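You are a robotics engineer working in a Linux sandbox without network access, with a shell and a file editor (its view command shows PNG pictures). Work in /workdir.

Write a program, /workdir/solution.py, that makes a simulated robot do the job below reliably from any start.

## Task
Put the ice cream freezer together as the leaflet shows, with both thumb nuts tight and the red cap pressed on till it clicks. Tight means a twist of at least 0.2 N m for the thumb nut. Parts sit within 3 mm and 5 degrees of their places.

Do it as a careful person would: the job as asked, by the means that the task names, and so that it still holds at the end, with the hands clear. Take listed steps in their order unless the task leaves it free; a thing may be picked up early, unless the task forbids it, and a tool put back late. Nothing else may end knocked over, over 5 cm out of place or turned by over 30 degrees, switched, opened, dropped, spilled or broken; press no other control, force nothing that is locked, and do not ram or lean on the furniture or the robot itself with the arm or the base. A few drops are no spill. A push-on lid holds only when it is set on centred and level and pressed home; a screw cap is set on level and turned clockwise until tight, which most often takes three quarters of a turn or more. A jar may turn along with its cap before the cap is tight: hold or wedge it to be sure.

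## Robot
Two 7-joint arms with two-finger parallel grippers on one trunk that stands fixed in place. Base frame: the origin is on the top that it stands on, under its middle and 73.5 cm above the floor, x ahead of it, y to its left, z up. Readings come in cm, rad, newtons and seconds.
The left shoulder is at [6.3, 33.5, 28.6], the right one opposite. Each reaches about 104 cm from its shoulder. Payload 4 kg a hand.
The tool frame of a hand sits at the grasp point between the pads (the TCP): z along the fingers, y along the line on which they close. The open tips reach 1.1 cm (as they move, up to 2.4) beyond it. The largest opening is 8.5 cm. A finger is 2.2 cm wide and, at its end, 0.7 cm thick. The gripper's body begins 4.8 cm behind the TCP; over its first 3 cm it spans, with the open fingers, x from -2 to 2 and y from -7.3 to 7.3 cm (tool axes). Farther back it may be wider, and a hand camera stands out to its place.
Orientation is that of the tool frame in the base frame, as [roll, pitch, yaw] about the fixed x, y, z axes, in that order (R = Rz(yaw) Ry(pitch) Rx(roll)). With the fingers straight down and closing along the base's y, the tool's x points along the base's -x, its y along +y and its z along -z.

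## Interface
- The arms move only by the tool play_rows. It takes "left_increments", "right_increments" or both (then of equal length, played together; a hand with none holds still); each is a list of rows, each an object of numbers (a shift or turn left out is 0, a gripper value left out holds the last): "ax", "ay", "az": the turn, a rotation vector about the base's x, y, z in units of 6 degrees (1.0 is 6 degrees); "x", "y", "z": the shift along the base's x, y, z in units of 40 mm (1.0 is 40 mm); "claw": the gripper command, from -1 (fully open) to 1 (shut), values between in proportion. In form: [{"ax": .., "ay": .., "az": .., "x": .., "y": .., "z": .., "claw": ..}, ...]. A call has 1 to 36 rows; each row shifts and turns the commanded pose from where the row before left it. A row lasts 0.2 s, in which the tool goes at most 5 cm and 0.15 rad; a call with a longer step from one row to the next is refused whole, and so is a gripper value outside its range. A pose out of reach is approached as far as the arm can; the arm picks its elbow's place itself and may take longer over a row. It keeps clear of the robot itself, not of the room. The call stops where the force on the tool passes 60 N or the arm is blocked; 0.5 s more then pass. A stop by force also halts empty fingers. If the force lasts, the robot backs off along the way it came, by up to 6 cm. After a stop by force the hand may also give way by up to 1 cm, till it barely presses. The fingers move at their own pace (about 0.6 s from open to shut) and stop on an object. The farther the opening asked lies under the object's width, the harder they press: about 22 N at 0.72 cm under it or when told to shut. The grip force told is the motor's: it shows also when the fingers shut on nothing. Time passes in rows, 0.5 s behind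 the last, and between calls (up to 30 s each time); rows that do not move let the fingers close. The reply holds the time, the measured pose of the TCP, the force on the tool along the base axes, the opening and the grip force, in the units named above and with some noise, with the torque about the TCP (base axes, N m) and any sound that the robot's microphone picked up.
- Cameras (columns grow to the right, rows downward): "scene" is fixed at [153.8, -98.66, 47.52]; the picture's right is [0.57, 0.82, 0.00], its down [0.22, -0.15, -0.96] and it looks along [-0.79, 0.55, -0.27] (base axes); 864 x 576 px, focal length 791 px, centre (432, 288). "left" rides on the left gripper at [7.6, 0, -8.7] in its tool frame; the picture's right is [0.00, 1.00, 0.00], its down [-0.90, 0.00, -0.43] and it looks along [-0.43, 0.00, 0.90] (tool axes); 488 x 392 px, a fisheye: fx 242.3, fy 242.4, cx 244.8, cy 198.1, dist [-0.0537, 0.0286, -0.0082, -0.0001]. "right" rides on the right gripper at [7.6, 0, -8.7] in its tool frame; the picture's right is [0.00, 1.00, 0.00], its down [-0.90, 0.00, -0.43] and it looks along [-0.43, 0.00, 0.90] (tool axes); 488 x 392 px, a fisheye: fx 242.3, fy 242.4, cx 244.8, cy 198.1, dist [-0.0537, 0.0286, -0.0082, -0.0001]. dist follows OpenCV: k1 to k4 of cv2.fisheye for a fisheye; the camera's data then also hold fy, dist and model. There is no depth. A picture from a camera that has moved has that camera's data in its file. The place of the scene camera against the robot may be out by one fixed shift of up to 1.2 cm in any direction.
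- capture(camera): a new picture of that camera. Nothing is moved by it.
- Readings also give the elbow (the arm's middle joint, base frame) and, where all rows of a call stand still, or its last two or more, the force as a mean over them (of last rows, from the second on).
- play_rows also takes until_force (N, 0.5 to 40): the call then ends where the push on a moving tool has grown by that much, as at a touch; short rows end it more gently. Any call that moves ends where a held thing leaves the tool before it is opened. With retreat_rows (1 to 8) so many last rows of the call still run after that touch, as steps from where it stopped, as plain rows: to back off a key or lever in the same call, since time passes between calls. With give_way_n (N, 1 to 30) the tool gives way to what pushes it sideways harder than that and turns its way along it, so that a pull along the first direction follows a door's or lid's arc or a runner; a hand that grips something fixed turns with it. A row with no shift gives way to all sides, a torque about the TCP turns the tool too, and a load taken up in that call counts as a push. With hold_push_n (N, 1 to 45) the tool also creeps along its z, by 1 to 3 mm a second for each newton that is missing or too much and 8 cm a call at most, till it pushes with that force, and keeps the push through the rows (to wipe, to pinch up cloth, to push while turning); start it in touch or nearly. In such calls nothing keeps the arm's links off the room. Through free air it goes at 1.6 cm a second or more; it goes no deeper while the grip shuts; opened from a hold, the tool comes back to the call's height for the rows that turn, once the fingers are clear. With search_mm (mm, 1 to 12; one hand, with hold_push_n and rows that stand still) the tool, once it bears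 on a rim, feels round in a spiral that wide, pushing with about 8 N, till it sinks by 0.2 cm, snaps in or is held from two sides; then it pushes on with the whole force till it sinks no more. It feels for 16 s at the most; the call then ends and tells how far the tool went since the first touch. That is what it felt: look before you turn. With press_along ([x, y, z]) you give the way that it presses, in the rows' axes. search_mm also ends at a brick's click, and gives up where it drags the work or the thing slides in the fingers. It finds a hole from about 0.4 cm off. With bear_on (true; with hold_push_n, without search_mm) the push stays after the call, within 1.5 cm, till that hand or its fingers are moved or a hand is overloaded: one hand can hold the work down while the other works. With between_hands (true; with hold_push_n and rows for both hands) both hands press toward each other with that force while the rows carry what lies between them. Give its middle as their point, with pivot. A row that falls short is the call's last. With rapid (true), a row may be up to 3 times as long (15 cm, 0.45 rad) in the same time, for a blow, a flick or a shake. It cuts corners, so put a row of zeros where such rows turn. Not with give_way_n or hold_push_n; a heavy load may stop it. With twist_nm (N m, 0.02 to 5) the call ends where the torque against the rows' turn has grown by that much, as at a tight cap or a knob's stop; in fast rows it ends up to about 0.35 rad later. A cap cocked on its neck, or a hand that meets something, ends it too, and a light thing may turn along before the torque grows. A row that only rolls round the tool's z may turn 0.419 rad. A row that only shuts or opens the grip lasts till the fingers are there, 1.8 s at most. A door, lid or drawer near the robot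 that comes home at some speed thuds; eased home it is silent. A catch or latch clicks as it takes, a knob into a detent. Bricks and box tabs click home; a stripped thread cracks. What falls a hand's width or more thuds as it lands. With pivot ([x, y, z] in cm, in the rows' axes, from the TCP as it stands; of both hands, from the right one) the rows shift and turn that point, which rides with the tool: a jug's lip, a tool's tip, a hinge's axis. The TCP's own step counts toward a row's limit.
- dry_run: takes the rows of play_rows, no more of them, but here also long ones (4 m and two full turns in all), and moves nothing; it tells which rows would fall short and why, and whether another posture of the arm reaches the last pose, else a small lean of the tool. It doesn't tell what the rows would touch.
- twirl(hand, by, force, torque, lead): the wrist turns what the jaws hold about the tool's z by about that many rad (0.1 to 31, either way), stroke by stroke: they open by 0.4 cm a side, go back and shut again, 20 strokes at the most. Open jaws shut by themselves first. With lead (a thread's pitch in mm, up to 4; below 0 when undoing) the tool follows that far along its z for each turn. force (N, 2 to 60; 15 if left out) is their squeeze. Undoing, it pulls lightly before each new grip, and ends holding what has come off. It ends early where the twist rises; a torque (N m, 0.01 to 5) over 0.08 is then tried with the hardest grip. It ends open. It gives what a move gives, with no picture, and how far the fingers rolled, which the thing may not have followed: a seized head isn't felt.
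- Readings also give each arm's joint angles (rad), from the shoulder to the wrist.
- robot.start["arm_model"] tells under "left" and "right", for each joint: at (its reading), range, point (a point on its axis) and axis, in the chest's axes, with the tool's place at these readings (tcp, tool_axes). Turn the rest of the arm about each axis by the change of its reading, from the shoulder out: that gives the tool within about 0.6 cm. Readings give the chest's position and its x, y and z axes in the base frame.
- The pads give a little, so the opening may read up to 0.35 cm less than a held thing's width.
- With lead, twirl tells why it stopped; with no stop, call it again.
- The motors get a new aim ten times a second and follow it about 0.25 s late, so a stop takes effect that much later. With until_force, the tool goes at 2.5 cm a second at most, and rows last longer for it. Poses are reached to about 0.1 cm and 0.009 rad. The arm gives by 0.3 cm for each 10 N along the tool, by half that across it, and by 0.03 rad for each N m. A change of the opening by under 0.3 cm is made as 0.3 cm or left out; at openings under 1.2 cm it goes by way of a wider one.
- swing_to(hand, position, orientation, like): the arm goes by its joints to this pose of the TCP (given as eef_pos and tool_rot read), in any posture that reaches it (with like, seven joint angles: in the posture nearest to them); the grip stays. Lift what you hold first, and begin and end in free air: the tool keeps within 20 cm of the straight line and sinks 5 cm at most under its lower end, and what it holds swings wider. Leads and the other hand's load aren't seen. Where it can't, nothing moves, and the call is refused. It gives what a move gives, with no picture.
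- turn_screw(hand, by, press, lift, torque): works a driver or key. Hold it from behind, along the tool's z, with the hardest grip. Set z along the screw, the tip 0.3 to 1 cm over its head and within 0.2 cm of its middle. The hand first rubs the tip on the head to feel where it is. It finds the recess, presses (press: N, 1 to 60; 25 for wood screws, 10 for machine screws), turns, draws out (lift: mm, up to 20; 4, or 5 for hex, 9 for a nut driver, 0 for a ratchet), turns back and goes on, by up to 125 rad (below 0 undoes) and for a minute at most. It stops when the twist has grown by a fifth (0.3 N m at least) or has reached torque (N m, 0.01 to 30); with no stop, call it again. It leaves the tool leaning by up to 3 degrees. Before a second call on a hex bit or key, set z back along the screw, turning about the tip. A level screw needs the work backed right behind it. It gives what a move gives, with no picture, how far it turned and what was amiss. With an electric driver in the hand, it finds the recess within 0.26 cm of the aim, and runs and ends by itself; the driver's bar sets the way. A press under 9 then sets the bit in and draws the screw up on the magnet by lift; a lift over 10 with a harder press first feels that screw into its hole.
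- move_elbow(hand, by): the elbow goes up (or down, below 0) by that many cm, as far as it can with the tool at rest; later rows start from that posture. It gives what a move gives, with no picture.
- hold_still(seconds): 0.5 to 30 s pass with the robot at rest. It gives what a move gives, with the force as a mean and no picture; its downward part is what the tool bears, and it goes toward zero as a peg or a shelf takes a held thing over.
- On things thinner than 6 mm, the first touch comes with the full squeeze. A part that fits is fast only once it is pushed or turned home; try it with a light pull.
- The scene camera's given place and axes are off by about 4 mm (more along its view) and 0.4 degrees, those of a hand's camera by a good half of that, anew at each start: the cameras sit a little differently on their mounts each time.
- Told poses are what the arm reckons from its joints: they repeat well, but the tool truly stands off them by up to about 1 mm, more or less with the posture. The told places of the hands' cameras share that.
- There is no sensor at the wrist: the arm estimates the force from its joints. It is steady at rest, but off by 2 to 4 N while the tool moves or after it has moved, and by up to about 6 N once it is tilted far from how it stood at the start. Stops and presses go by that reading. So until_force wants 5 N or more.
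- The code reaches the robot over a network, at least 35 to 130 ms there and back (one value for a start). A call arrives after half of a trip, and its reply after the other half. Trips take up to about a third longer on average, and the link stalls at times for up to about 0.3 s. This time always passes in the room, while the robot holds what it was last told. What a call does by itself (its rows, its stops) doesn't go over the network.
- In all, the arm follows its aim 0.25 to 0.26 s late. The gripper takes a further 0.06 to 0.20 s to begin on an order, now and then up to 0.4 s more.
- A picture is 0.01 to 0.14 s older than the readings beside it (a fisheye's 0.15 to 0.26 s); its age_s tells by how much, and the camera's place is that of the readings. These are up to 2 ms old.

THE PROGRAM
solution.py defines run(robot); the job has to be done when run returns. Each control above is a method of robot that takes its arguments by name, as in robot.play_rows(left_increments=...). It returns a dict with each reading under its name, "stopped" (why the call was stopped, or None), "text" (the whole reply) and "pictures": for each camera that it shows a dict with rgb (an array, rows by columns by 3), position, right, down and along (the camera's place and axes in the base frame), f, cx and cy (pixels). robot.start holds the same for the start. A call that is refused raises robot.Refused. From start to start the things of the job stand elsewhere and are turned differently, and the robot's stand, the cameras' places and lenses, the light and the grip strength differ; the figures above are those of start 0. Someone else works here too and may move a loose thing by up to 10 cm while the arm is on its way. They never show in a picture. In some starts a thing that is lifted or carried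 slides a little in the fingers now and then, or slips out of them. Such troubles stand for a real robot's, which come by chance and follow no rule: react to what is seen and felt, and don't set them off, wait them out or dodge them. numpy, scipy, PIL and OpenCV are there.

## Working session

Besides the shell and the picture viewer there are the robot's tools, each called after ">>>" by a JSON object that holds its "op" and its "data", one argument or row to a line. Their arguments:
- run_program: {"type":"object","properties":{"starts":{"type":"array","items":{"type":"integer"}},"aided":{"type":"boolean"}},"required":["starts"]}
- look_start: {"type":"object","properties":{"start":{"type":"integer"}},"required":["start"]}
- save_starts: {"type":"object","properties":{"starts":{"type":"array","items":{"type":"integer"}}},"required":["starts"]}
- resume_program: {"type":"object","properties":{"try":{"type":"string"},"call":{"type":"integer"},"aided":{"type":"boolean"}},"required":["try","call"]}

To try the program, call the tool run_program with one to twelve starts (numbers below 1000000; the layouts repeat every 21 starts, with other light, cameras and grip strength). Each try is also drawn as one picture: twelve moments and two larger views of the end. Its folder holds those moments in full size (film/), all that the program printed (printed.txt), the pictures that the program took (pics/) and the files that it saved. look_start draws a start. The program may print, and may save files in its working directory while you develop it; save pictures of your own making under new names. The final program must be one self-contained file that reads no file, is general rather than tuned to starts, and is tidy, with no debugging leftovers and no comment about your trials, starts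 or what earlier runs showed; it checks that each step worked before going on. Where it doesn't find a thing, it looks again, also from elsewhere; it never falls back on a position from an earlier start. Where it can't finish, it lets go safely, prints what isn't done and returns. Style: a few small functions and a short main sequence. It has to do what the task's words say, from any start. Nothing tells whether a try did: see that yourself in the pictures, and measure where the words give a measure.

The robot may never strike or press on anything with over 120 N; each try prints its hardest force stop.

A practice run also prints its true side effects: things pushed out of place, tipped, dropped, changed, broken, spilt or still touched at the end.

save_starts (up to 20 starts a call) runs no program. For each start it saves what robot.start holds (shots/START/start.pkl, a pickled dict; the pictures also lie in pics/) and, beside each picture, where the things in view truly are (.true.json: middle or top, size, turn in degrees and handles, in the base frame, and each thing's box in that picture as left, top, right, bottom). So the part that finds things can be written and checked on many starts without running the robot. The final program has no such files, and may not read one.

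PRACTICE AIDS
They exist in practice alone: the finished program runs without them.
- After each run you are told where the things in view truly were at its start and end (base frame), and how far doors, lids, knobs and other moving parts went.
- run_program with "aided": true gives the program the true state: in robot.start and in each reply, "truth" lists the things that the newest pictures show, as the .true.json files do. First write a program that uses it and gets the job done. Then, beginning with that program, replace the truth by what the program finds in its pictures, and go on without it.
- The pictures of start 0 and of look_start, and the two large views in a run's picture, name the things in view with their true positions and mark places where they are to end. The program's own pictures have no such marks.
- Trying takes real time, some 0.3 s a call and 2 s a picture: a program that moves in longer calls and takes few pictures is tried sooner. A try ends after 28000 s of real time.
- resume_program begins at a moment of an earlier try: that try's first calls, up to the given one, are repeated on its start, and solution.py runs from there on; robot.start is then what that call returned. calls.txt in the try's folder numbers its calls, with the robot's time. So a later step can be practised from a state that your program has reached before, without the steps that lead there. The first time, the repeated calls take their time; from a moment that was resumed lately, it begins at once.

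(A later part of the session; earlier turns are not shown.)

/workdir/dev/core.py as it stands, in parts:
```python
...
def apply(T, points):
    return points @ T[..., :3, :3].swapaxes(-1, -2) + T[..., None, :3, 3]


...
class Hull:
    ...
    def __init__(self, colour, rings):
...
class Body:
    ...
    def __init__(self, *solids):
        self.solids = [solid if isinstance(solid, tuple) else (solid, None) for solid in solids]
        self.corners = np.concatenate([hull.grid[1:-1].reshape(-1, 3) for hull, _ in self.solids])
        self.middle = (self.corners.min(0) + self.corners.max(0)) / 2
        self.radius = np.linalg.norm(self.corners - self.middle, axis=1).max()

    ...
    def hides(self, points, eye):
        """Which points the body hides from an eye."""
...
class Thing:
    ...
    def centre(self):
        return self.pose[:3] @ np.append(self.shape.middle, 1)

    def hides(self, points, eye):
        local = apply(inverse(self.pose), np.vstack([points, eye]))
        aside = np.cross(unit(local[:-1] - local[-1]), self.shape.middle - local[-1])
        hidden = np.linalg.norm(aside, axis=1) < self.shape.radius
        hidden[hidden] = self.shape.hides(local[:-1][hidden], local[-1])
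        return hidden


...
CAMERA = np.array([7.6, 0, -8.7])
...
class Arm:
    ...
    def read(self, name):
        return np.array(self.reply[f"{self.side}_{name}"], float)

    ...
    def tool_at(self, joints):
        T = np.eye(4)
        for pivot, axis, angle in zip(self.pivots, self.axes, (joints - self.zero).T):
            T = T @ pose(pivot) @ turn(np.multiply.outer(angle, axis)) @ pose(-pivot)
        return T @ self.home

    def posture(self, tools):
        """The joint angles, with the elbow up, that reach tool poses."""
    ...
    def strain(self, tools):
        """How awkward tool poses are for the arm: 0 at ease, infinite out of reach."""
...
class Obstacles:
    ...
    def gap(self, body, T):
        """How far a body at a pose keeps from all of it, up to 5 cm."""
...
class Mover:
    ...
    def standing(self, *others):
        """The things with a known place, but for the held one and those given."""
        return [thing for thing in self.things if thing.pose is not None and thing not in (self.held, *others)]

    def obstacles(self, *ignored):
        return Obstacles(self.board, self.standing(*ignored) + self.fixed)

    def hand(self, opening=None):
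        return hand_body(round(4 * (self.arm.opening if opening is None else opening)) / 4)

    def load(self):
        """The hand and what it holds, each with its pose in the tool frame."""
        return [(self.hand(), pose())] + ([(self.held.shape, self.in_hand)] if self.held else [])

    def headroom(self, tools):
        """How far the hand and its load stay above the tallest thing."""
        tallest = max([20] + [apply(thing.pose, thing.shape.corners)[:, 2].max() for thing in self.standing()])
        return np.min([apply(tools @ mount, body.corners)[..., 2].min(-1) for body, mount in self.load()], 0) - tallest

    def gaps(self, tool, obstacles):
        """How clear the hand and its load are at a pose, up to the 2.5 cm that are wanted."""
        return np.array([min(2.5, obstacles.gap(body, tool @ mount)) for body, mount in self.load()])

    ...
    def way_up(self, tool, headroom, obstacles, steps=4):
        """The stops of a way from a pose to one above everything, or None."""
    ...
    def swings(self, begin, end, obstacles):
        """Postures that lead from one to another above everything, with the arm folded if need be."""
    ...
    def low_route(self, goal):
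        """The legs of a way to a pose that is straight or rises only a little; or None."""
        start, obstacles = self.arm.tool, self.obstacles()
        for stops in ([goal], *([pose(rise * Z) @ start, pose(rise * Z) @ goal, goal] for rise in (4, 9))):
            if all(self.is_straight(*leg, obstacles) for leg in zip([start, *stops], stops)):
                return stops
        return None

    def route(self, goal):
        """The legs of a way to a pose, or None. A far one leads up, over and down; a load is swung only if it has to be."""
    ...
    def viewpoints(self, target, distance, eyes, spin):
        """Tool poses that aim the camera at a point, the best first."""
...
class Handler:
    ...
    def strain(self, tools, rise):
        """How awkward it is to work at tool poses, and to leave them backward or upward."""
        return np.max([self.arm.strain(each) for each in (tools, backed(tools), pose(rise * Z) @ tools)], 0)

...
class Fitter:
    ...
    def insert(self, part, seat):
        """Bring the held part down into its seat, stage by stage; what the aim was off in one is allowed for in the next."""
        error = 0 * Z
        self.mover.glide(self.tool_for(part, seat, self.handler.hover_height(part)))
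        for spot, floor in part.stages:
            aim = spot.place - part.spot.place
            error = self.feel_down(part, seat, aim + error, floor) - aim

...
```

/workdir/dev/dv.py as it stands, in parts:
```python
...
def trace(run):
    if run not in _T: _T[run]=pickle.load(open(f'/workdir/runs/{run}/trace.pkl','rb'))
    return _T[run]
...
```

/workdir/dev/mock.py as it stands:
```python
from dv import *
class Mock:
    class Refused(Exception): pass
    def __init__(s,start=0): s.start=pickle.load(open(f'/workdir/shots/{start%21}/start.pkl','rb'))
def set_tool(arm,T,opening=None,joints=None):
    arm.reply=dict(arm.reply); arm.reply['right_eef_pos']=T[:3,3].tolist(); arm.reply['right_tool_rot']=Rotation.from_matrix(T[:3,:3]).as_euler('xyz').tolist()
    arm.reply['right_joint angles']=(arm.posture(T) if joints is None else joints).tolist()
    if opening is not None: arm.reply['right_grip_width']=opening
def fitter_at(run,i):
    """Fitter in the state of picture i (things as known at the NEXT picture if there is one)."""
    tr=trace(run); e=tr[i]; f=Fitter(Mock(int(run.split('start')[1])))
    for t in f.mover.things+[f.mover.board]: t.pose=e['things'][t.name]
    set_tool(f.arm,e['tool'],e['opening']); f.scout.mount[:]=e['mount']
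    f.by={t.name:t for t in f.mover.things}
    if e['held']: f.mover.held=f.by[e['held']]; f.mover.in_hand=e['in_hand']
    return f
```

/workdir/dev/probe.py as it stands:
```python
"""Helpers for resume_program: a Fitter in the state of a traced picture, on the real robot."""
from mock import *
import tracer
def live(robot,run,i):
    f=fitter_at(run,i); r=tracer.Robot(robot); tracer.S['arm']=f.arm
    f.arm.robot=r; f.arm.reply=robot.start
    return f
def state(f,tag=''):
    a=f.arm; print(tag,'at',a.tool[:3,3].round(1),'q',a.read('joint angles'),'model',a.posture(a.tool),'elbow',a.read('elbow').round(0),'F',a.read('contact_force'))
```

```bash
cd /workdir; grep -v "track True" runs/057_start68/log.txt | cut -c1-190 | awk 'NR<=400' | grep -nE "> fit|tub|!|~|tighten|wring" | cut -c1-200 | head -70
```

```text
4:[  47.2   31 #30]   search q 0.60 fit 0.60/5 p0-7 tub [ 64.18 -11.53   9.96] tilt 0.1 yaw 4.2 | err [ 0.18  0.07 -0.04] true tilt 0 yaw 5.0
14:      tub [ 64.   -11.51   9.96] tilt 0.1 yaw 4.5 | err [ 0.    0.09 -0.04] true tilt 0 yaw 5.0
23:[  77.3  424 #42]  > fit can
40:[ 230.9  506 #98]   check_seated True off seat [0.07 0.1  0.05] off tub [0.05 0.08]
41:[ 230.9  506 #98]  > fit dasher
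58:[ 342.9  586 #150]   check_seated True off seat [-0.06  0.16 -0.07] off tub [-0.03  0.2 ]
59:[ 342.9  586 #150]  > fit lid
85:[ 526.4  700 #230]   check_seated True off seat [-0.02  0.09  0.06] off tub [-0.02  0.11]
86:[ 526.4  700 #230]  > fit bridge
103:[ 641.6  784 #287]   check_seated True off seat [-0.08  0.1   0.01] off tub [-0.12  0.09]
104:[ 641.6  784 #287]  > fit first thumb nut
121:[ 744.1  858 #336]   check_seated True off seat [-0.03  0.07  0.03] off tub [9.79 0.89]
122:[ 744.1  858 #336]   > tighten first thumb nut
124:[ 764.3  900 #349]       ~ twirl ['fingers rolled: 4.363', 'strokes: 4'] the twist at the wrist rose to the torque asked for
125:[ 998.5 1064 #589]    wring 5 0 -4 -2 -3 -1 2 -2 13 10 8 -1 9 -8 -5 7 -1 5 -4 7 4 8 3 0 10 3 2 2 -4 0 -1 -4 2 3 -2 0 12 -6 -4 8
127:[1010.3 1071 #598]    check_seated True off seat [-0.01  0.03 -0.03] off tub [9.82 0.83]
128:[1018.6 1076 #604]   check_seated True off seat [-0.01 -0.01 -0.06] off tub [9.82 0.76]
129:[1018.6 1076 #604]   > tighten first thumb nut
131:[1035.4 1146 #616]       ~ twirl ['fingers rolled: 14.992', 'strokes: 7'] 
132:[1108.7 1204 #617]       ~ twirl ['fingers rolled: 8.535', 'strokes: 5'] the twist at the wrist rose to the torque asked for
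133:[1374.3 1392 #857]    wring -5 5 -4 -2 -2 -6 1 4 1 -1 3 1 1 10 -1 -2 5 8 11 -3 2 -3 -2 11 10 -1 -5 -2 2 2 -2 3 -1 -2 2 0 2 -5 -1 1
134:[1386.0 1398 #865]    check_seated True off seat [ 0.01  0.02 -0.54] off tub [9.83 0.84]
135:[1399.7 1404 #873]   check_seated True off seat [ 0.   -0.01 -0.58] off tub [9.81 0.86]
136:[1399.7 1404 #873]   > tighten first thumb nut
138:[1422.7 1442 #887]       ~ twirl ['fingers rolled: 2.845', 'strokes: 4'] the twist at the wrist rose to the torque asked for
139:[1521.6 1505 #968]    wring 9 17 10 13 23 20 5 13 17 27 30 41 38
140:[1539.6 1517 #982]    check_seated False off seat [-0.06  0.45 -0.66] off tub [9.83 0.83]
150:[1584.7 1562 #1006]       ~ play_rows [] stopped in row 2 (right hand): the held thing left the tool; the commanded pose is now the measured one
151:[1585.9 1562 #1006]    !  set_down it slipped out of the fingers
163:[1898.2 1774 #1123]    !  locate the arm was stopped: stopped in row 7 (right hand): the force on the tool changed by as much as was asked; the commanded pose now lies on the row's line, as 
166:[1907.2 1779 #1126]    !  locate the arm was stopped: stopped in row 7 (right hand): the force on the tool changed by as much as was asked; the commanded pose now lies on the row's line, as 
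169:[1914.4 1784 #1129]    !  locate the arm was stopped: stopped in row 5 (right hand): the force on the tool changed by as much as was asked; the commanded pose now lies on the row's line, as 
175:[1987.2 1831 #1158]    !  locate the arm was stopped: stopped in row 6 (right hand): the force on the tool changed by as much as was asked; the commanded pose now lies on the row's line, as 
178:[1995.1 1835 #1161]    !  locate the arm was stopped: stopped in row 6 (right hand): the force on the tool changed by as much as was asked; the commanded pose now lies on the row's line, as 
181:[2008.0 1842 #1166]    !  locate the arm was stopped: stopped in row 7 (right hand): the force on the tool changed by as much as was asked; the commanded pose now lies on the row's line, as 
184:[2015.5 1846 #1169]    !  locate the arm was stopped: stopped in row 5 (right hand): the force on the tool changed by as much as was asked; the commanded pose now lies on the row's line, as 
187:[2023.0 1850 #1172]    !  locate the arm was stopped: stopped in row 6 (right hand): the force on the tool changed by as much as was asked; the commanded pose now lies on the row's line, as 
190:[2031.2 1854 #1175]    !  locate the arm was stopped: stopped in row 5 (right hand): the force on the tool changed by as much as was asked; the commanded pose now lies on the row's line, as 
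193:[2038.4 1858 #1178]    !  locate the arm was stopped: stopped in row 5 (right hand): the force on the tool changed by as much as was asked; the commanded pose now lies on the row's line, as 
196:[2045.5 1863 #1181]    !  locate the arm was stopped: stopped in row 5 (right hand): the force on the tool changed by as much as was asked; the commanded pose now lies on the row's line, as 
199:[2052.7 1867 #1184]    !  locate the arm was stopped: stopped in row 5 (right hand): the force on the tool changed by as much as was asked; the commanded pose now lies on the row's line, as 
202:[2059.9 1872 #1187]    !  locate the arm was stopped: stopped in row 5 (right hand): the force on the tool changed by as much as was asked; the commanded pose now lies on the row's line, as 
205:[2067.1 1877 #1190]    !  locate the arm was stopped: stopped in row 5 (right hand): the force on the tool changed by as much as was asked; the commanded pose now lies on the row's line, as 
208:[2074.2 1881 #1193]    !  locate the arm was stopped: stopped in row 5 (right hand): the force on the tool changed by as much as was asked; the commanded pose now lies on the row's line, as 
211:[2081.4 1885 #1196]    !  locate the arm was stopped: stopped in row 5 (right hand): the force on the tool changed by as much as was asked; the commanded pose now lies on the row's line, as 
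```

```bash
cd /workdir; awk '/> fit dasher/,0' runs/057_start85/log.txt | cut -c1-200 | head -24; grep -h wring runs/057_start*/log.txt | cut -c20-170
```

```text
[ 224.0  498 #95]  > fit dasher
[ 224.0  498 #95]   > locate dasher
[ 236.3  503 #101]    raise_elbow LEFT -0.40 -> [ 2.06  0.4  -0.4   2.02  0.22  1.11  0.55]
[ 240.2  505 #105]    raise_elbow LEFT -0.45 -> [ 2.    0.24 -0.45  1.84  0.15  1.44  0.64]
[ 240.2  506 #105]    !  locate there is no free way for the arm
[ 240.2  506 #105]   > get_clear
[ 241.2  506 #106]    raise_elbow LEFT -0.45 -> [ 2.    0.24 -0.45  1.84  0.15  1.44  0.64]
[ 241.2  506 #106]   > locate dasher
[ 243.6  507 #108]    raise_elbow LEFT -0.46 -> [ 1.99  0.18 -0.46  1.73  0.13  1.59  0.67]
[ 243.6  507 #108]    !  locate there is no free way for the arm
[ 243.6  507 #108]   > get_clear
[ 244.6  507 #109]    raise_elbow LEFT -0.46 -> [ 1.99  0.18 -0.46  1.73  0.13  1.59  0.67]
[ 244.6  507 #109]   > locate dasher
[ 244.6  523 #109]    !  locate there is no free way for the arm
[ 244.6  523 #109]   > get_clear
[ 252.6  525 #110]    raise_elbow LEFT -0.46 -> [ 1.99  0.18 -0.46  1.73  0.13  1.59  0.67]
[ 252.6  525 #110]   > locate dasher
[ 252.6  532 #110]    !  locate there is no free way for the arm
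[ 252.6  532 #110]   > get_clear
[ 260.0  535 #111]    raise_elbow LEFT -0.46 -> [ 1.99  0.18 -0.46  1.73  0.13  1.59  0.67]
[ 260.0  535 #111]   > locate dasher
[ 260.0  547 #111]    !  locate there is no free way for the arm
[ 260.0  547 #111]   > get_clear
[ 267.6  549 #112]    raise_elbow LEFT -0.46 -> [ 1.99  0.18 -0.46  1.73  0.13  1.59  0.67]
   wring -5 11 5 17 25 29 26 42
   wring 10 14 20 32 30 29 19 6 11 -5 -12 25 41 46
   wring 5 0 -4 -2 -3 -1 2 -2 13 10 8 -1 9 -8 -5 7 -1 5 -4 7 4 8 3 0 10 3 2 2 -4 0 -1 -4 2 3 -2 0 12 -6 -4 8
   wring -5 5 -4 -2 -2 -6 1 4 1 -1 3 1 1 10 -1 -2 5 8 11 -3 2 -3 -2 11 10 -1 -5 -2 2 2 -2 3 -1 -2 2 0 2 -5 -1 1
   wring 9 17 10 13 23 20 5 13 17 27 30 41 38
   wring 8 23 6 42 26 12 6 4 -10 29 26 41 47
   wring 29 42 43 46
   wring 2 2 6 23 19 14 10 5 2 -3 -3 32 31 28 27 24 15 18 -9 -7 -15 -20 36 28 41 25 17 18 10 -4 -2 -11 -10 40 25
   wring -2 15 8 8 5 0 -22 10 31 23 44 24 29 18 11 -9 3 1 -7 10 31 30 35 20 14 13 4 3 -2 -6 17 31 44 23 29 9 10 7 -11 -17
   wring 2 8 11 21 24 30 26
   wring 10 10 32 37 42 39
   wring 13 -4 6 -13 10 18 40 21 35 34 42 19 43 11 13 15 20 -18 -12
   wring 0 7 15 19 28 46 31 43
   wring 17 10 7 -1 -13 17 23 37 44 27 35
   wring 6 13 9 26 32 28 29 35
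   wring 11 15 16 22 44 42 47 29
   wring 13 15 32 34 24 44 35
   wring 4 29 28 36 50 27 27 19 11 3 2 -5 -12 37 35 48
   wring 8 0 -11 11 30 35 33 56 36 28 9 29 14 6 5 -11 -19 19 47
   wring 11 15 22 31 34 22 21 13 17 0 -5 25 45 36
   wring 9 19 34 26 47 34 26 13 5 -5 -10 34 26 36
   wring 8 17 20 30 35 45
   wring 12 0 10 16 30 35 39 35 44
```

```bash
cd /workdir; awk '/#873/,/#1123/' runs/057_start68/log.txt | cut -c1-210 | head -60; sed -n '/^def refine/,/^def doubt_of/p' src/c_vision.py
```

```text
[1399.7 1404 #873]   track True fit 0.81/1 p151 tub [ 64.37 -11.53   9.95] tilt 0.2 yaw 5.0 | err [ 0.07  0.07 -0.05] true tilt 0 yaw 5.0
[1399.7 1404 #873]   track True fit 0.65/1 p151 first thumb nut [ 74.21 -10.67  18.24] tilt 0.5 yaw 110.0 | err [0.01 0.03 0.04] true tilt 0 yaw -27.0
[1399.7 1404 #873]   check_seated True off seat [ 0.   -0.01 -0.58] off tub [9.81 0.86]
[1399.7 1404 #873]   > tighten first thumb nut
[1419.6 1411 #882]    lower short [-0.07 -0.06 -0.17] F [-2.5  1.  -1.2]
[1422.7 1442 #887]       ~ twirl ['fingers rolled: 2.845', 'strokes: 4'] the twist at the wrist rose to the torque asked for
[1455.1 1444 #890]    track True fit 0.62/1 p152 tub [ 64.47 -11.63   9.95] tilt 0.2 yaw 4.9 | err [ 0.07  0.07 -0.05] true tilt 0 yaw 4.0
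[1459.9 1448 #896]    track True fit 0.62/1 p153 tub [ 64.44 -11.62   9.95] tilt 0.2 yaw 4.6 | err [ 0.04  0.08 -0.05] true tilt 0 yaw 5.0
[1464.7 1452 #902]    track True fit 0.63/1 p154 tub [ 64.44 -11.63   9.95] tilt 0.2 yaw 4.6 | err [ 0.04  0.07 -0.05] true tilt 0 yaw 5.0
[1469.3 1456 #908]    track True fit 0.63/4 p155 tub [ 64.41 -11.74   9.96] tilt 0.1 yaw 3.1 | err [ 0.01  0.16 -0.04] true tilt 0 yaw 3.0
[1474.2 1460 #914]    track True fit 0.69/5 p156 tub [ 64.4  -11.66   9.96] tilt 0.2 yaw 4.0 | err [ 0.    0.14 -0.04] true tilt 0 yaw 4.0
[1478.9 1464 #920]    track True fit 0.66/4 p157 tub [ 64.32 -11.83   9.98] tilt 0.2 yaw 2.8 | err [ 0.02  0.07 -0.02] true tilt 0 yaw 3.0
[1483.7 1469 #926]    track True fit 0.69/1 p158 tub [ 64.19 -11.88   9.97] tilt 0.2 yaw 3.0 | err [-0.01  0.12 -0.03] true tilt 0 yaw 3.0
[1488.6 1474 #932]    track True fit 0.63/1 p159 tub [ 64.11 -11.99   9.98] tilt 0.2 yaw 3.4 | err [ 0.11  0.11 -0.02] true tilt 0 yaw 3.0
[1493.4 1479 #938]    track True fit 0.64/8 p160 tub [ 64.21 -11.8    9.98] tilt 0.2 yaw 5.1 | err [ 0.01  0.1  -0.02] true tilt 0 yaw 6.0
[1498.8 1483 #944]    track True fit 0.76/1 p161 tub [ 64.25 -11.84   9.98] tilt 0.2 yaw 5.4 | err [ 0.05  0.06 -0.02] true tilt 0 yaw 6.0
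[1505.7 1489 #950]    track True fit 0.61/1 p162 tub [ 64.23 -11.77   9.97] tilt 0.2 yaw 4.9 | err [ 0.03  0.03 -0.03] true tilt 0 yaw 5.0
[1510.8 1493 #956]    track True fit 0.60/1 p163 tub [ 64.2  -11.73   9.97] tilt 0.2 yaw 4.3 | err [ 0.1   0.07 -0.03] true tilt 0 yaw 4.0
[1515.7 1498 #962]    track True fit 0.58/3 p164 tub [ 64.13 -11.44   9.98] tilt 0.1 yaw 2.0 | err [ 0.03  0.16 -0.02] true tilt 0 yaw 2.0
[1521.6 1505 #968]    track True fit 0.41/21 p165 tub [ 64.15 -11.05   9.98] tilt 0.1 yaw 0.8 | err [ 0.05  0.05 -0.02] true tilt 0 yaw 5.0
[1521.6 1505 #968]    wring 9 17 10 13 23 20 5 13 17 27 30 41 38
[1532.2 1512 #976]    track True fit 0.68/1 p167 tub [ 64.16 -11.08   9.98] tilt 0.1 yaw 1.4 | err [ 0.06  0.02 -0.02] true tilt 0 yaw 5.0
[1532.2 1512 #976]    track True fit 0.56/7 p167 first thumb nut [ 74.04 -10.37  18.27] tilt 0.2 yaw 105.3 | err [0.04 0.03 0.17] true tilt 0 yaw 104.0
[1539.6 1516 #982]    track True fit 0.64/1 p169 tub [ 64.16 -11.08   9.98] tilt 0.1 yaw 2.1 | err [ 0.06  0.02 -0.02] true tilt 0 yaw 5.0
[1539.6 1517 #982]    track True fit 0.61/1 p169 first thumb nut [ 73.98 -10.25  18.19] tilt 0.6 yaw 105.6 | err [-0.02  0.15  0.09] true tilt 0 yaw 104.0
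[1539.6 1517 #982]    check_seated False off seat [-0.06  0.45 -0.66] off tub [9.83 0.83]
[1539.6 1517 #982]   > locate first thumb nut
[1550.8 1531 #991]    search q 0.70 fit 0.71/116 p170-172 first thumb nut [ 73.98 -10.25  18.21] tilt 4.6 yaw 126.3 | err [-0.02  0.15  0.11] true tilt 0 yaw 104.0
[1550.8 1531 #991]   choose_grasp (np.int64(1089), True) cost 0.0 lean 15 tool tilt 15 q [ 0.3  0.9  0.   0.9 -0.   1.1  0.1]
[1550.8 1531 #991]   > pick first thumb nut
[1565.9 1537 #997]    track True fit 0.60/1 p173 first thumb nut [ 73.98 -10.23  18.21] tilt 0.0 yaw 126.2 | err [-0.02  0.17  0.11] true tilt 0 yaw 104.0
[1570.9 1539 #999]    lower short [-0.03  0.03  0.13] F [ 0.4  1.2 -1. ]
[1575.6 1546 #1003]    gauge_load fits [0.54 0.68 0.68 0.58] p174 in hand [-0.12  0.04  3.  ] z [6.67 0.81] first thumb nut [ 73.95 -10.21  21.09] tilt 8.3 yaw 126.0 | err [0.05 0.09 0.19] true tilt 10 yaw 111.
[1579.3 1550 #1004]    follow [[70.0, -19.0, 23.0]]
[1579.3 1550 #1004]   pick opening 2.65
[1579.3 1550 #1004]   > set_down
[1584.7 1562 #1006]       ~ play_rows [] stopped in row 2 (right hand): the held thing left the tool; the commanded pose is now the measured one
[1585.9 1562 #1006]    !  set_down it slipped out of the fingers
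[1585.9 1562 #1006]   > get_clear
[1585.9 1562 #1006]   > locate first thumb nut
[1626.5 1589 #1019]    search q 0.19 fit 0.49/176 p175-177 first thumb nut [ 74.32 -10.03   9.47] tilt 128.4 yaw -27.5 | err [-15.98   8.57  -8.63] true tilt 0 yaw 102.0
[1666.1 1611 #1035]    raise_elbow LEFT -0.34 -> [ 0.63  0.3  -0.34  1.71  0.29  1.45  1.3 ]
[1685.5 1636 #1046]    search q 0.15 fit 0.46/116 p178-185 first thumb nut [ -3.17 -31.12   0.61] tilt 12.7 yaw 17.2 | err [-65.67   8.38  -0.69] true tilt 90 yaw -111.0
[1748.7 1673 #1062]    search q 0.18 fit 0.41/176 p186-188 first thumb nut [  3.57 -43.22   1.5 ] tilt 89.6 yaw 135.2 | err [-58.93  -3.72   0.2 ] true tilt 90 yaw -111.0
[1785.8 1691 #1074]    raise_elbow LEFT -0.33 -> [-0.07  0.22 -0.33  1.76  0.07  1.17  0.51]
[1805.5 1701 #1088]    raise_elbow LEFT -0.49 -> [ 1.09 -0.12 -0.49  2.15 -0.06  1.45  0.02]
[1813.5 1720 #1093]    search q 0.41 fit 0.72/116 p189-196 first thumb nut [71.17 -0.1   9.87] tilt 39.1 yaw -75.9 | err [-19.13  18.5   -8.23] true tilt 0 yaw 102.0
[1861.4 1749 #1111]    search q 0.46 fit 0.54/176 p197-199 first thumb nut [ 71.17 -14.85  20.05] tilt 144.7 yaw -8.9 | err [-19.13   3.75   1.95] true tilt 0 yaw 102.0
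[1884.1 1768 #1122]    search q 0.20 fit 0.41/176 p200-202 first thumb nut [ 75.8  -12.85   2.51] tilt 57.8 yaw 65.6 | err [-14.5    5.75 -15.59] true tilt 0 yaw 102.0
[1898.2 1774 #1123]    !  locate the arm was stopped: stopped in row 7 (right hand): the force on the tool changed by as much as was asked; the commanded pose now lies on the row's line, as far along as the too
def refine(shape, T, views, others, doubt, reaches=(4, 3, 2, 1.5, 1.5), calibrate=False):
    """Fit a pose to the edges in some views, staying within its doubt.

    Returns the pose and the share of its outline that lies on edges. With calibrate, the camera's mount is fitted too.
    """
    doubts = block_diag(doubt, doubt_of((0.25, 0.25, 0.5), 0.004) * (1 if calibrate else 1e-4))
    stiffness = inverse(doubts @ doubts.T)
    start, share = T, 0.0
    for count, reach in enumerate(reaches):
        if count % 2 == 0:
            outlines = [outline(shape, T, view, others) for view in views]
        gone = np.append(step_of(inverse(start) @ T), step_of(views[0].mount) * calibrate)
        matrix, pull, matched, total = stiffness.copy(), -stiffness @ gone, 0.0, 20.0
        for view, (chosen, counts) in zip(views, outlines):
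            if len(chosen):
                offsets, clearness, slopes = edge_misfit(shape, T, view, chosen, reach)
                slopes = np.hstack([slopes, -slopes @ step_change(inverse(T) @ view.camera)])
                weights = 2 * counts * clearness / (1 + (3 * offsets / reach) ** 2) ** 2
                matrix, pull = matrix + slopes.T * weights @ slopes, pull + slopes.T * weights @ offsets
                matched, total = matched + counts * clearness @ np.exp(-offsets ** 2), total + counts.sum()
        step, share = np.linalg.solve(matrix, pull), matched / total
        T = T @ nudge(step[:6])
        if calibrate:
            views[0].mount[:] = views[0].mount @ nudge(step[6:])
    return T, share


def refit(shape, T, views, others, doubt, tries=20, enough=GOOD_FIT):
    """Like refine, but a fit that is not good enough is tried again from other starts, up to three times its doubt away."""
    best = refine(shape, T, views, others, doubt)
    for step in np.random.default_rng(0).uniform(-1, 1, (tries, 6)) * np.linspace(1.5, 3, tries)[:, None]:
        if best[1] < enough:
            best = max(best, refine(shape, T @ nudge(doubt @ step), views, others, doubt, (8, 6, 4, 3, 2, 1.5, 1.5)),
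                       key=lambda fit: fit[1] - 0.002 * np.sum(np.linalg.solve(doubt, step_of(inverse(T) @ fit[0])) ** 2))
    return best


def doubt_of(shift, spin, frame=np.eye(4)):
```

```bash
cd /workdir/dev; cat > dead.py <<'E'
from mock import *
import core
tr=trace('057_start85'); print(len(tr),[e['n'] for e in tr[-4:]],[e['tool'][:3,3].round(1) for e in tr[-3:]])
f=fitter_at('057_start85',len(tr)-1); a=f.arm; m=f.mover
q=np.array([1.99,0.18,-0.46,1.73,0.13,1.59,0.67]); T=a.tool_at(q); set_tool(a,T,None,q)
print(T.round(2),a.posture(T),a.strain(T),a.opening); ob=m.obstacles(); print('gap',m.gaps(T,ob),'headroom',m.headroom(T), 'dasher',f.by['dasher'].centre)
d=f.by['dasher']; tools=m.viewpoints(d.centre,17+d.shape.radius,[],None)
n=0
for tool in tools:
    if ob.gap(m.hand(),tool)>3.5:
        up,down=m.way_up(T,3,ob),m.way_up(tool,3,ob)
        print(tool[:3,3].round(0),a.posture(tool).round(1),'low',m.low_route(tool) is not None,'up',up and len(up),'down',down and len(down),up and down and m.swings(q,a.posture(down[-1]),ob) is not None, up and down and m.swings(a.posture(T),a.posture(down[-1]),ob) is not None)
        n+=1
        if n>12: break
E
python dead.py; sed -n 96,112p ../runs/057_start85/calls.txt
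```

```text
23 [92, 95, 99, 103] [array([ 40.7, -24.9,  27. ]), array([  4.5, -15.8,  20.1]), array([-11.1, -13.2,  15.8])]
[[ -0.96   0.02   0.29 -11.24]
 [ -0.03   0.98  -0.17 -13.34]
 [ -0.29  -0.17  -0.94  31.03]
 [  0.     0.     0.     1.  ]] [2.38 0.15 0.   1.74 0.08 1.58 0.75] 1.955883708245627 2.01
gap [2.5] headroom 8.124561525860912 dasher [ -3.1  -15.81   2.03]
[  3. -14.  21.] [ 1.1  0.3  0.   2.2 -0.4  1.3 -0.1] low False up 1 down 2 True True
[  8. -17.  18.] [ 0.9  0.4  0.   2.2 -0.3  1.3  0.8] low False up 1 down 2 True True
[ 12. -16.  15.] [ 0.9  0.5  0.   2.1 -0.2  1.2  1.7] low False up 1 down 2 True True
[ 14. -12.  13.] [ 1.   0.3  0.   2.2 -0.2  0.9  1.5] low False up 1 down 2 True True
[  1. -14.  19.] [ 1.4  0.   0.   2.3 -0.3  1.  -0.4] low False up 1 down 2 True True
[  5. -16.  20.] [ 1.7 -0.2  0.   2.4  0.   0.9  1.5] low True up 1 down 2 True True
[  9. -14.  18.] [ 1.4 -0.1  0.   2.4  0.   0.8  1. ] low False up 1 down 2 True True
[ 10. -13.  17.] [ 1.1  0.2  0.   2.2 -0.2  1.   2.2] low False up 1 down 2 True True
[ -1. -16.  20.] [ 1.9 -0.1  0.   2.4  0.   0.9  1.2] low True up 1 down 2 True True
[  4. -13.  18.] [ 1.3  0.1  0.   2.3 -0.3  1.   2. ] low False up 1 down 2 True True
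[  7. -12.  16.] [ 1.   0.5  0.   2.1 -0.3  1.2  0.8] low False up 1 down 2 True True
[  4. -12.  26.] [ 1.3 -0.   0.   2.1 -0.2  1.3  0.4] low False up 1 down 1 True True
[ -1. -17.  20.] [ 2.  -0.2  0.   2.4  0.   0.9  0.3] low True up 1 down 2 True True
96 229.1 s swing_to
97 231.8 s play_rows
98 232.8 s hold_still
99 232.9 s capture
100 235.4 s play_rows
101 236.3 s move_elbow
102 237.4 s hold_still
103 237.4 s capture
104 239.3 s play_rows
105 240.2 s move_elbow
106 241.2 s move_elbow
107 242.7 s play_rows
108 243.6 s move_elbow
109 244.6 s move_elbow
110 252.6 s move_elbow
111 260.0 s move_elbow
112 267.6 s move_elbow
```

View /workdir/runs/057_start85/film.png

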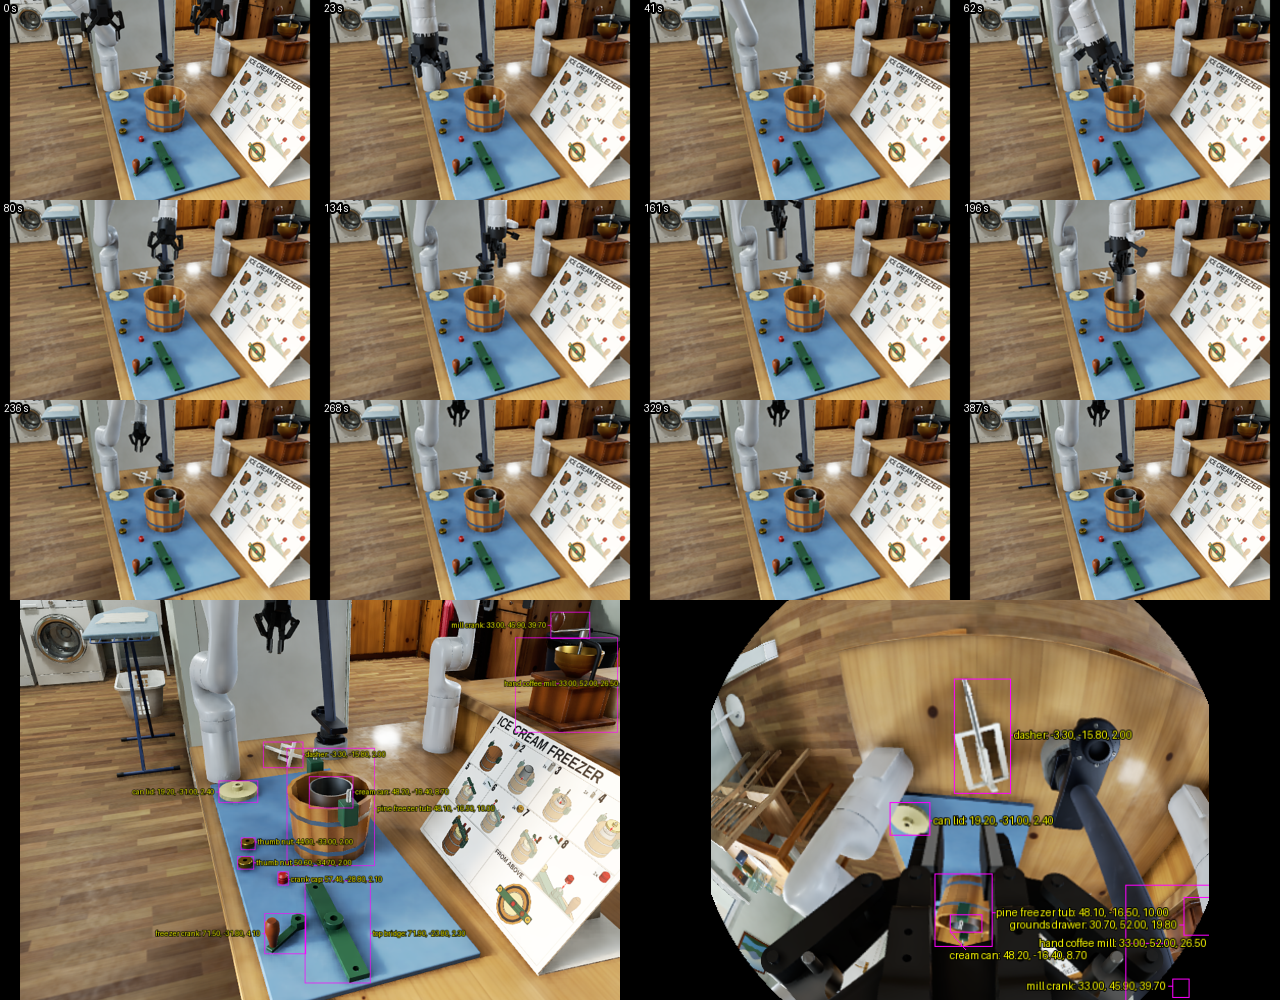

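```bash
cd /workdir/dev; cat > dead.py <<'E'
from mock import *
import core
tr=trace('057_start85')
f=fitter_at('057_start85',len(tr)-1); a=f.arm; m=f.mover
q=np.array([1.99,0.18,-0.46,1.73,0.13,1.59,0.67]); T=a.tool_at(q); set_tool(a,T,None,q)
ob=m.obstacles(); eyes=[apply(e['tool'],CAMERA[None])[0] for e in tr[-3:]]
d=f.by['dasher']; tools=m.viewpoints(d.centre,17+d.shape.radius,eyes,None); others=m.standing(d)+m.fixed; target=d.centre
n=0
for tool in tools:
    if ob.gap(m.hand(),tool)>3.5 and not any(s.hides(target[None], apply(tool, CAMERA[None])).any() for s in others):
        up,down=m.way_up(T,3,ob),m.way_up(tool,3,ob)
        if n<8 or n%6==0: print(n,tool[:3,3].round(0),a.posture(tool).round(1),'low',m.low_route(tool) is not None,'up',up and len(up),'down',down and len(down),up and down and m.swings(q,a.posture(down[-1]),ob) is not None, up and down and m.swings(a.posture(T),a.posture(down[-1]),ob) is not None)
        n+=1
        if n>80: break
E
python dead.py
```

```text
0 [  7. -12.  16.] [ 1.   0.5  0.   2.1 -0.3  1.2  0.8] low False up 1 down 2 True True
1 [ 14. -12.  13.] [ 1.   0.3  0.   2.2 -0.2  0.9  1.5] low False up 1 down 2 True True
2 [  3. -14.  21.] [ 1.1  0.3  0.   2.2 -0.4  1.3 -0.1] low False up 1 down 2 True True
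3 [  8. -17.  18.] [ 0.9  0.4  0.   2.2 -0.3  1.3  0.8] low False up 1 down 2 True True
4 [ 12. -16.  15.] [ 0.9  0.5  0.   2.1 -0.2  1.2  1.7] low False up 1 down 2 True True
5 [13. -4. 19.] [ 1.1  0.3  0.   1.9 -0.2  1.2  1.3] low False up 1 down 2 True True
6 [ 10. -11.  12.] [ 1.1  0.3  0.   2.3 -0.3  0.9  0.6] low False up 1 down 2 True True
7 [10. -9. 24.] [1.5 0.2 0.  1.9 0.  1.4 0.1] low False up 1 down 2 True True
12 [  1. -14.  19.] [ 1.4  0.   0.   2.3 -0.3  1.  -0.4] low False up 1 down 2 True True
18 [11.  1. 20.] [ 1.2  0.4  0.   1.8 -0.2  1.2  2. ] low False up 1 down 2 True True
24 [11. -8. 22.] [ 1.   0.4  0.   1.9 -0.3  1.5 -0.1] low False up 1 down 2 True True
30 [  9. -14.  18.] [ 1.4 -0.1  0.   2.4  0.   0.8  1. ] low False up 1 down 2 True True
36 [ 15. -13.  19.] [ 0.7  0.   0.   2.3 -0.4  1.   1.2] low False up 1 down 2 True True
42 [ 10. -17.  25.] [ 1.3 -0.3  0.   2.3  0.   1.2  0.2] low False up 1 down 2 True True
48 [21. -1. 24.] [ 1.   0.4  0.   1.6 -0.2  1.4  0.6] low False up 1 down 2 True True
54 [ 10. -12.  22.] [ 1.1  0.1  0.   2.1 -0.2  1.2 -1. ] low False up 1 down 2 True True
60 [  6. -11.  25.] [ 0.6 -0.   0.   2.4 -0.7  1.2  0.6] low False up 1 down 2 True True
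66 [15. -9. 32.] [ 1.3  0.1  0.   1.7  0.1  1.6 -0.5] low False up 1 down 1 True True
72 [11. -2. 20.] [ 1.2  0.3  0.   1.9 -0.2  1.2 -1.9] low False up 1 down 2 True True
78 [ 14. -11.  36.] [1.3 0.1 0.  1.7 0.1 1.7 0.2] low False up 1 down 1 True True
```

```bash
cd /workdir; cat > dev/dead2.py <<'E'
from probe import *
def run(robot):
    pickle.dump({k:v for k,v in robot.start.items() if k!='pictures'},open('/workdir/tmp/st85.pkl','wb'))
    print({k:v for k,v in robot.start.items() if k.startswith(('right_','chest'))})
E
cat > solution.py <<'E'
import sys; sys.path.insert(0,'/workdir/dev')
from dead2 import run
E
```

```text
(no output)
```

>>> {"op": "resume_program", "data": {
  "try": "057_start85",
  "call": 109
}}

```text
start 85: the program ran to its end; ended at 245 s after 0 calls; force stops 0; side effects: none; picture: runs/058_start85/film.png
truly, at the start (base frame, cm): pine freezer tub middle [48.1, -16.5, 10.0], turned 0.0 degrees; cream can middle [29.5, -10.2, 7.3], turned 97.0 degrees; dasher middle [-3.3, -15.8, 2.0], turned 100.0 degrees; can lid middle [19.2, -31.0, 2.4], turned 0.0 degrees; top bridge middle [71.9, -23.8, 2.3], turned 0.0 degrees; freezer crank middle [71.5, -31.8, 4.1], turned -54.0 degrees; thumb nut middle [44.0, -33.0, 2.0], turned 119.0 degrees; thumb nut middle [50.6, -34.7, 2.0], turned 66.0 degrees; crank cap middle [57.4, -28.8, 2.1], turned 67.0 degrees; leaflet middle [69.3, 13.1, 13.3], turned -4.0 degrees; blue pastry board middle [48.1, -20.5, 0.6], turned 0.0 degrees
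truly, at the end (base frame, cm): pine freezer tub middle [48.1, -16.5, 10.0], turned 0.0 degrees; cream can middle [48.2, -16.4, 8.7], turned 46.0 degrees; dasher middle [-3.3, -15.8, 2.0], turned 100.0 degrees; can lid middle [19.2, -31.0, 2.4], turned 0.0 degrees; top bridge middle [71.9, -23.8, 2.3], turned 0.0 degrees; freezer crank middle [71.5, -31.8, 4.1], turned -54.0 degrees; thumb nut middle [44.0, -33.0, 2.0], turned 119.0 degrees; thumb nut middle [50.6, -34.7, 2.0], turned 66.0 degrees; crank cap middle [57.4, -28.8, 2.1], turned 67.0 degrees; mill crank middle [33.0, 45.9, 39.7], turned to 0.0 degrees (shut 0.0, open 360.0); hand coffee mill middle [33.0, 52.0, 26.5], turned -90.0 degrees; grounds drawer middle [30.7, 52.0, 19.8], slid to -0.0 (shut 0.0, open 8.0); mortar middle [61.0, 49.0, 20.3], turned 90.0 degrees
truly, parts that move: mill crank turns from 0 (shut) to 360 (open) degrees: 0 at the start, 0 to 0 on the way, 0 at the end; grounds drawer slides from 0 (shut) to 80 (open) mm: -0 at the start, -0 to -0 on the way, -0 at the end
{'right_eef_pos': [-11.03, -13.19, 30.88], 'right_tool_rot': [-2.958, 0.298, -3.112], 'right_contact_force': [-1.7, 0.8, -1.5], 'right_wrist_torque': [-0.13, -0.32, -0.16], 'right_grip_width': 2.01, 'right_gripper_force': 0.0, 'right_joint angles': [1.986, 0.185, -0.459, 1.731, 0.134, 1.59, 0.67], 'right_elbow': [3.5, -25.88, 69.99], 'chest position': [0.01, 0.02, 28.59], 'chest axes': [[1.0, 0.0, 0.0], [0.0, 1.0, 0.0], [0.0, 0.0, 1.0]]}
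```

>>> {"op": "save_starts", "data": {
  "starts": [85]
}}

```text
shots/85: start.pkl, pics/000_scene.true.json, pics/000_right.true.json, pics/000_left.true.json
```

```bash
cd /workdir/dev; cat > dead.py <<'E'
from mock import *
import core
tr=trace('057_start85')
f=fitter_at('057_start85',len(tr)-1); a=f.arm; m=f.mover
s=pickle.load(open('/workdir/shots/85/start.pkl','rb')); print(s['arm_model']['right']['point'],a.robot.start['arm_model']['right']['point'])
r=Mock(1); r.start=s; a.__init__(r,'right'); a.reply=pickle.load(open('/workdir/tmp/st85.pkl','rb')); q=a.read('joint angles'); T=a.tool
ob=m.obstacles(); eyes=[apply(e['tool'],CAMERA[None])[0] for e in tr[-3:]]
print({t.name:t.centre.round(0) for t in m.standing()},m.headroom(T),a.shoulder)
d=f.by['dasher']; tools=m.viewpoints(d.centre,17+d.shape.radius,eyes,None); others=m.standing(d)+m.fixed; target=d.centre
n=0
for tool in tools:
    if ob.gap(m.hand(),tool)>3.5 and not any(s.hides(target[None], apply(tool, CAMERA[None])).any() for s in others):
        up,down=m.way_up(T,3,ob),m.way_up(tool,3,ob)
        print(n,tool[:3,3].round(0),a.posture(tool).round(1),'route',m.route(tool) is not None,'up',up and len(up),'down',down and len(down),up and down and m.swings(q,a.posture(down[-1]),ob) is not None, up and down and m.swings(a.posture(T),a.posture(down[-1]),ob) is not None)
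        n+=1
        if n>5: break
E
python dead.py
```

```text
[[6.0, -33.0, -12.83], [6.51, -32.83, 0.0], [11.03, -44.17, 17.15], [14.62, -55.31, 34.64], [31.28, -42.99, 37.05], [39.9, -36.93, 38.09], [39.9, -36.91, 21.34]] [[6.0, -33.0, -12.83], [5.97, -33.54, 0.0], [13.36, -34.52, 19.69], [21.19, -34.4, 39.22], [37.13, -47.79, 38.0], [45.03, -54.82, 37.45], [44.97, -54.82, 20.71]]
{'tub': array([ 48., -17.,  10.]), 'can': array([ 48., -16.,   9.]), 'dasher': array([ -3., -16.,   2.]), 'lid': array([ 19., -31.,   2.]), 'bridge': array([ 72., -24.,   2.]), 'first thumb nut': array([ 44., -33.,   2.]), 'second thumb nut': array([ 51., -35.,   2.]), 'crank': array([ 72., -32.,   4.]), 'red cap': array([ 57., -29.,   2.])} 7.96709225670498 [  6.02 -32.98  28.59]
0 [  7. -12.  16.] [ 1.   0.5  0.   2.1 -0.3  1.2  0.8] route False up 1 down 2 False True
1 [ 14. -12.  13.] [ 1.   0.3  0.   2.2 -0.2  0.9  1.5] route False up 1 down 2 False True
2 [  3. -14.  21.] [ 1.1  0.3  0.   2.2 -0.4  1.3 -0.1] route False up 1 down 2 False True
3 [  8. -17.  18.] [ 0.9  0.4  0.   2.2 -0.3  1.3  0.8] route False up 1 down 2 False True
4 [ 12. -16.  15.] [ 0.9  0.5  0.   2.1 -0.2  1.2  1.7] route False up 1 down 2 False True
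5 [13. -4. 19.] [ 1.1  0.3  0.   1.9 -0.2  1.2  1.3] route False up 1 down 2 False True
```

```bash
cd /workdir/dev; cat >> dead.py <<'E'
end=a.posture(m.way_up(tools[0],3,ob)[-1])
for begin in (q,a.posture(T)):
    print(begin,end)
    folds = [[np.array([ends[0], -0.3, 0, 1.6, 0, 1.84, spin]) for ends in (begin, end)] for spin in ((begin[6] + end[6]) / 2, 0, 1.5, -1.5, 2.7, -2.7)]
    for stops in ([begin, *detour, end] for detour in [[], *folds]):
        path = a.tool_at(np.concatenate([np.linspace(x, y, 20) for x, y in zip(stops, stops[1:])])); G=np.array([ob.gap(m.hand(),t) for t in path])
        print(m.headroom(path).min().round(1),G.min().round(2),G.argmin(),path[G.argmin()][:3,3].round(0),G[[0,-1]])
E
python dead.py | tail -16
```

```text
[ 1.99  0.18 -0.46  1.73  0.13  1.59  0.67] [ 1.41  0.04  0.    2.05 -0.28  1.29  0.27]
3.0 -4.51 8 [ -5. -12.  28.] [3.69 2.5 ]
3.0 1.88 7 [ -8. -13.  37.] [3.69 2.5 ]
3.0 1.35 12 [ -5. -14.  41.] [3.69 2.5 ]
3.0 1.86 51 [  5. -10.  34.] [3.69 2.5 ]
3.0 -0.08 8 [ -7. -13.  38.] [3.69 2.5 ]
3.0 0.87 54 [  3. -10.  31.] [3.69 2.5 ]
3.0 0.04 7 [ -8. -13.  37.] [3.69 2.5 ]
[2.38 0.16 0.   1.74 0.08 1.58 0.76] [ 1.41  0.04  0.    2.05 -0.28  1.29  0.27]
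3.0 -4.44 8 [ -6. -11.  28.] [3.8 2.5]
3.0 2.5 59 [  1. -10.  26.] [3.8 2.5]
3.0 2.5 59 [  1. -10.  26.] [3.8 2.5]
3.0 1.86 51 [  5. -10.  34.] [3.8 2.5]
3.0 2.35 54 [  3. -10.  31.] [3.8 2.5]
3.0 0.87 54 [  3. -10.  31.] [3.8 2.5]
3.0 1.74 7 [-10. -15.  37.] [3.8 2.5]
```

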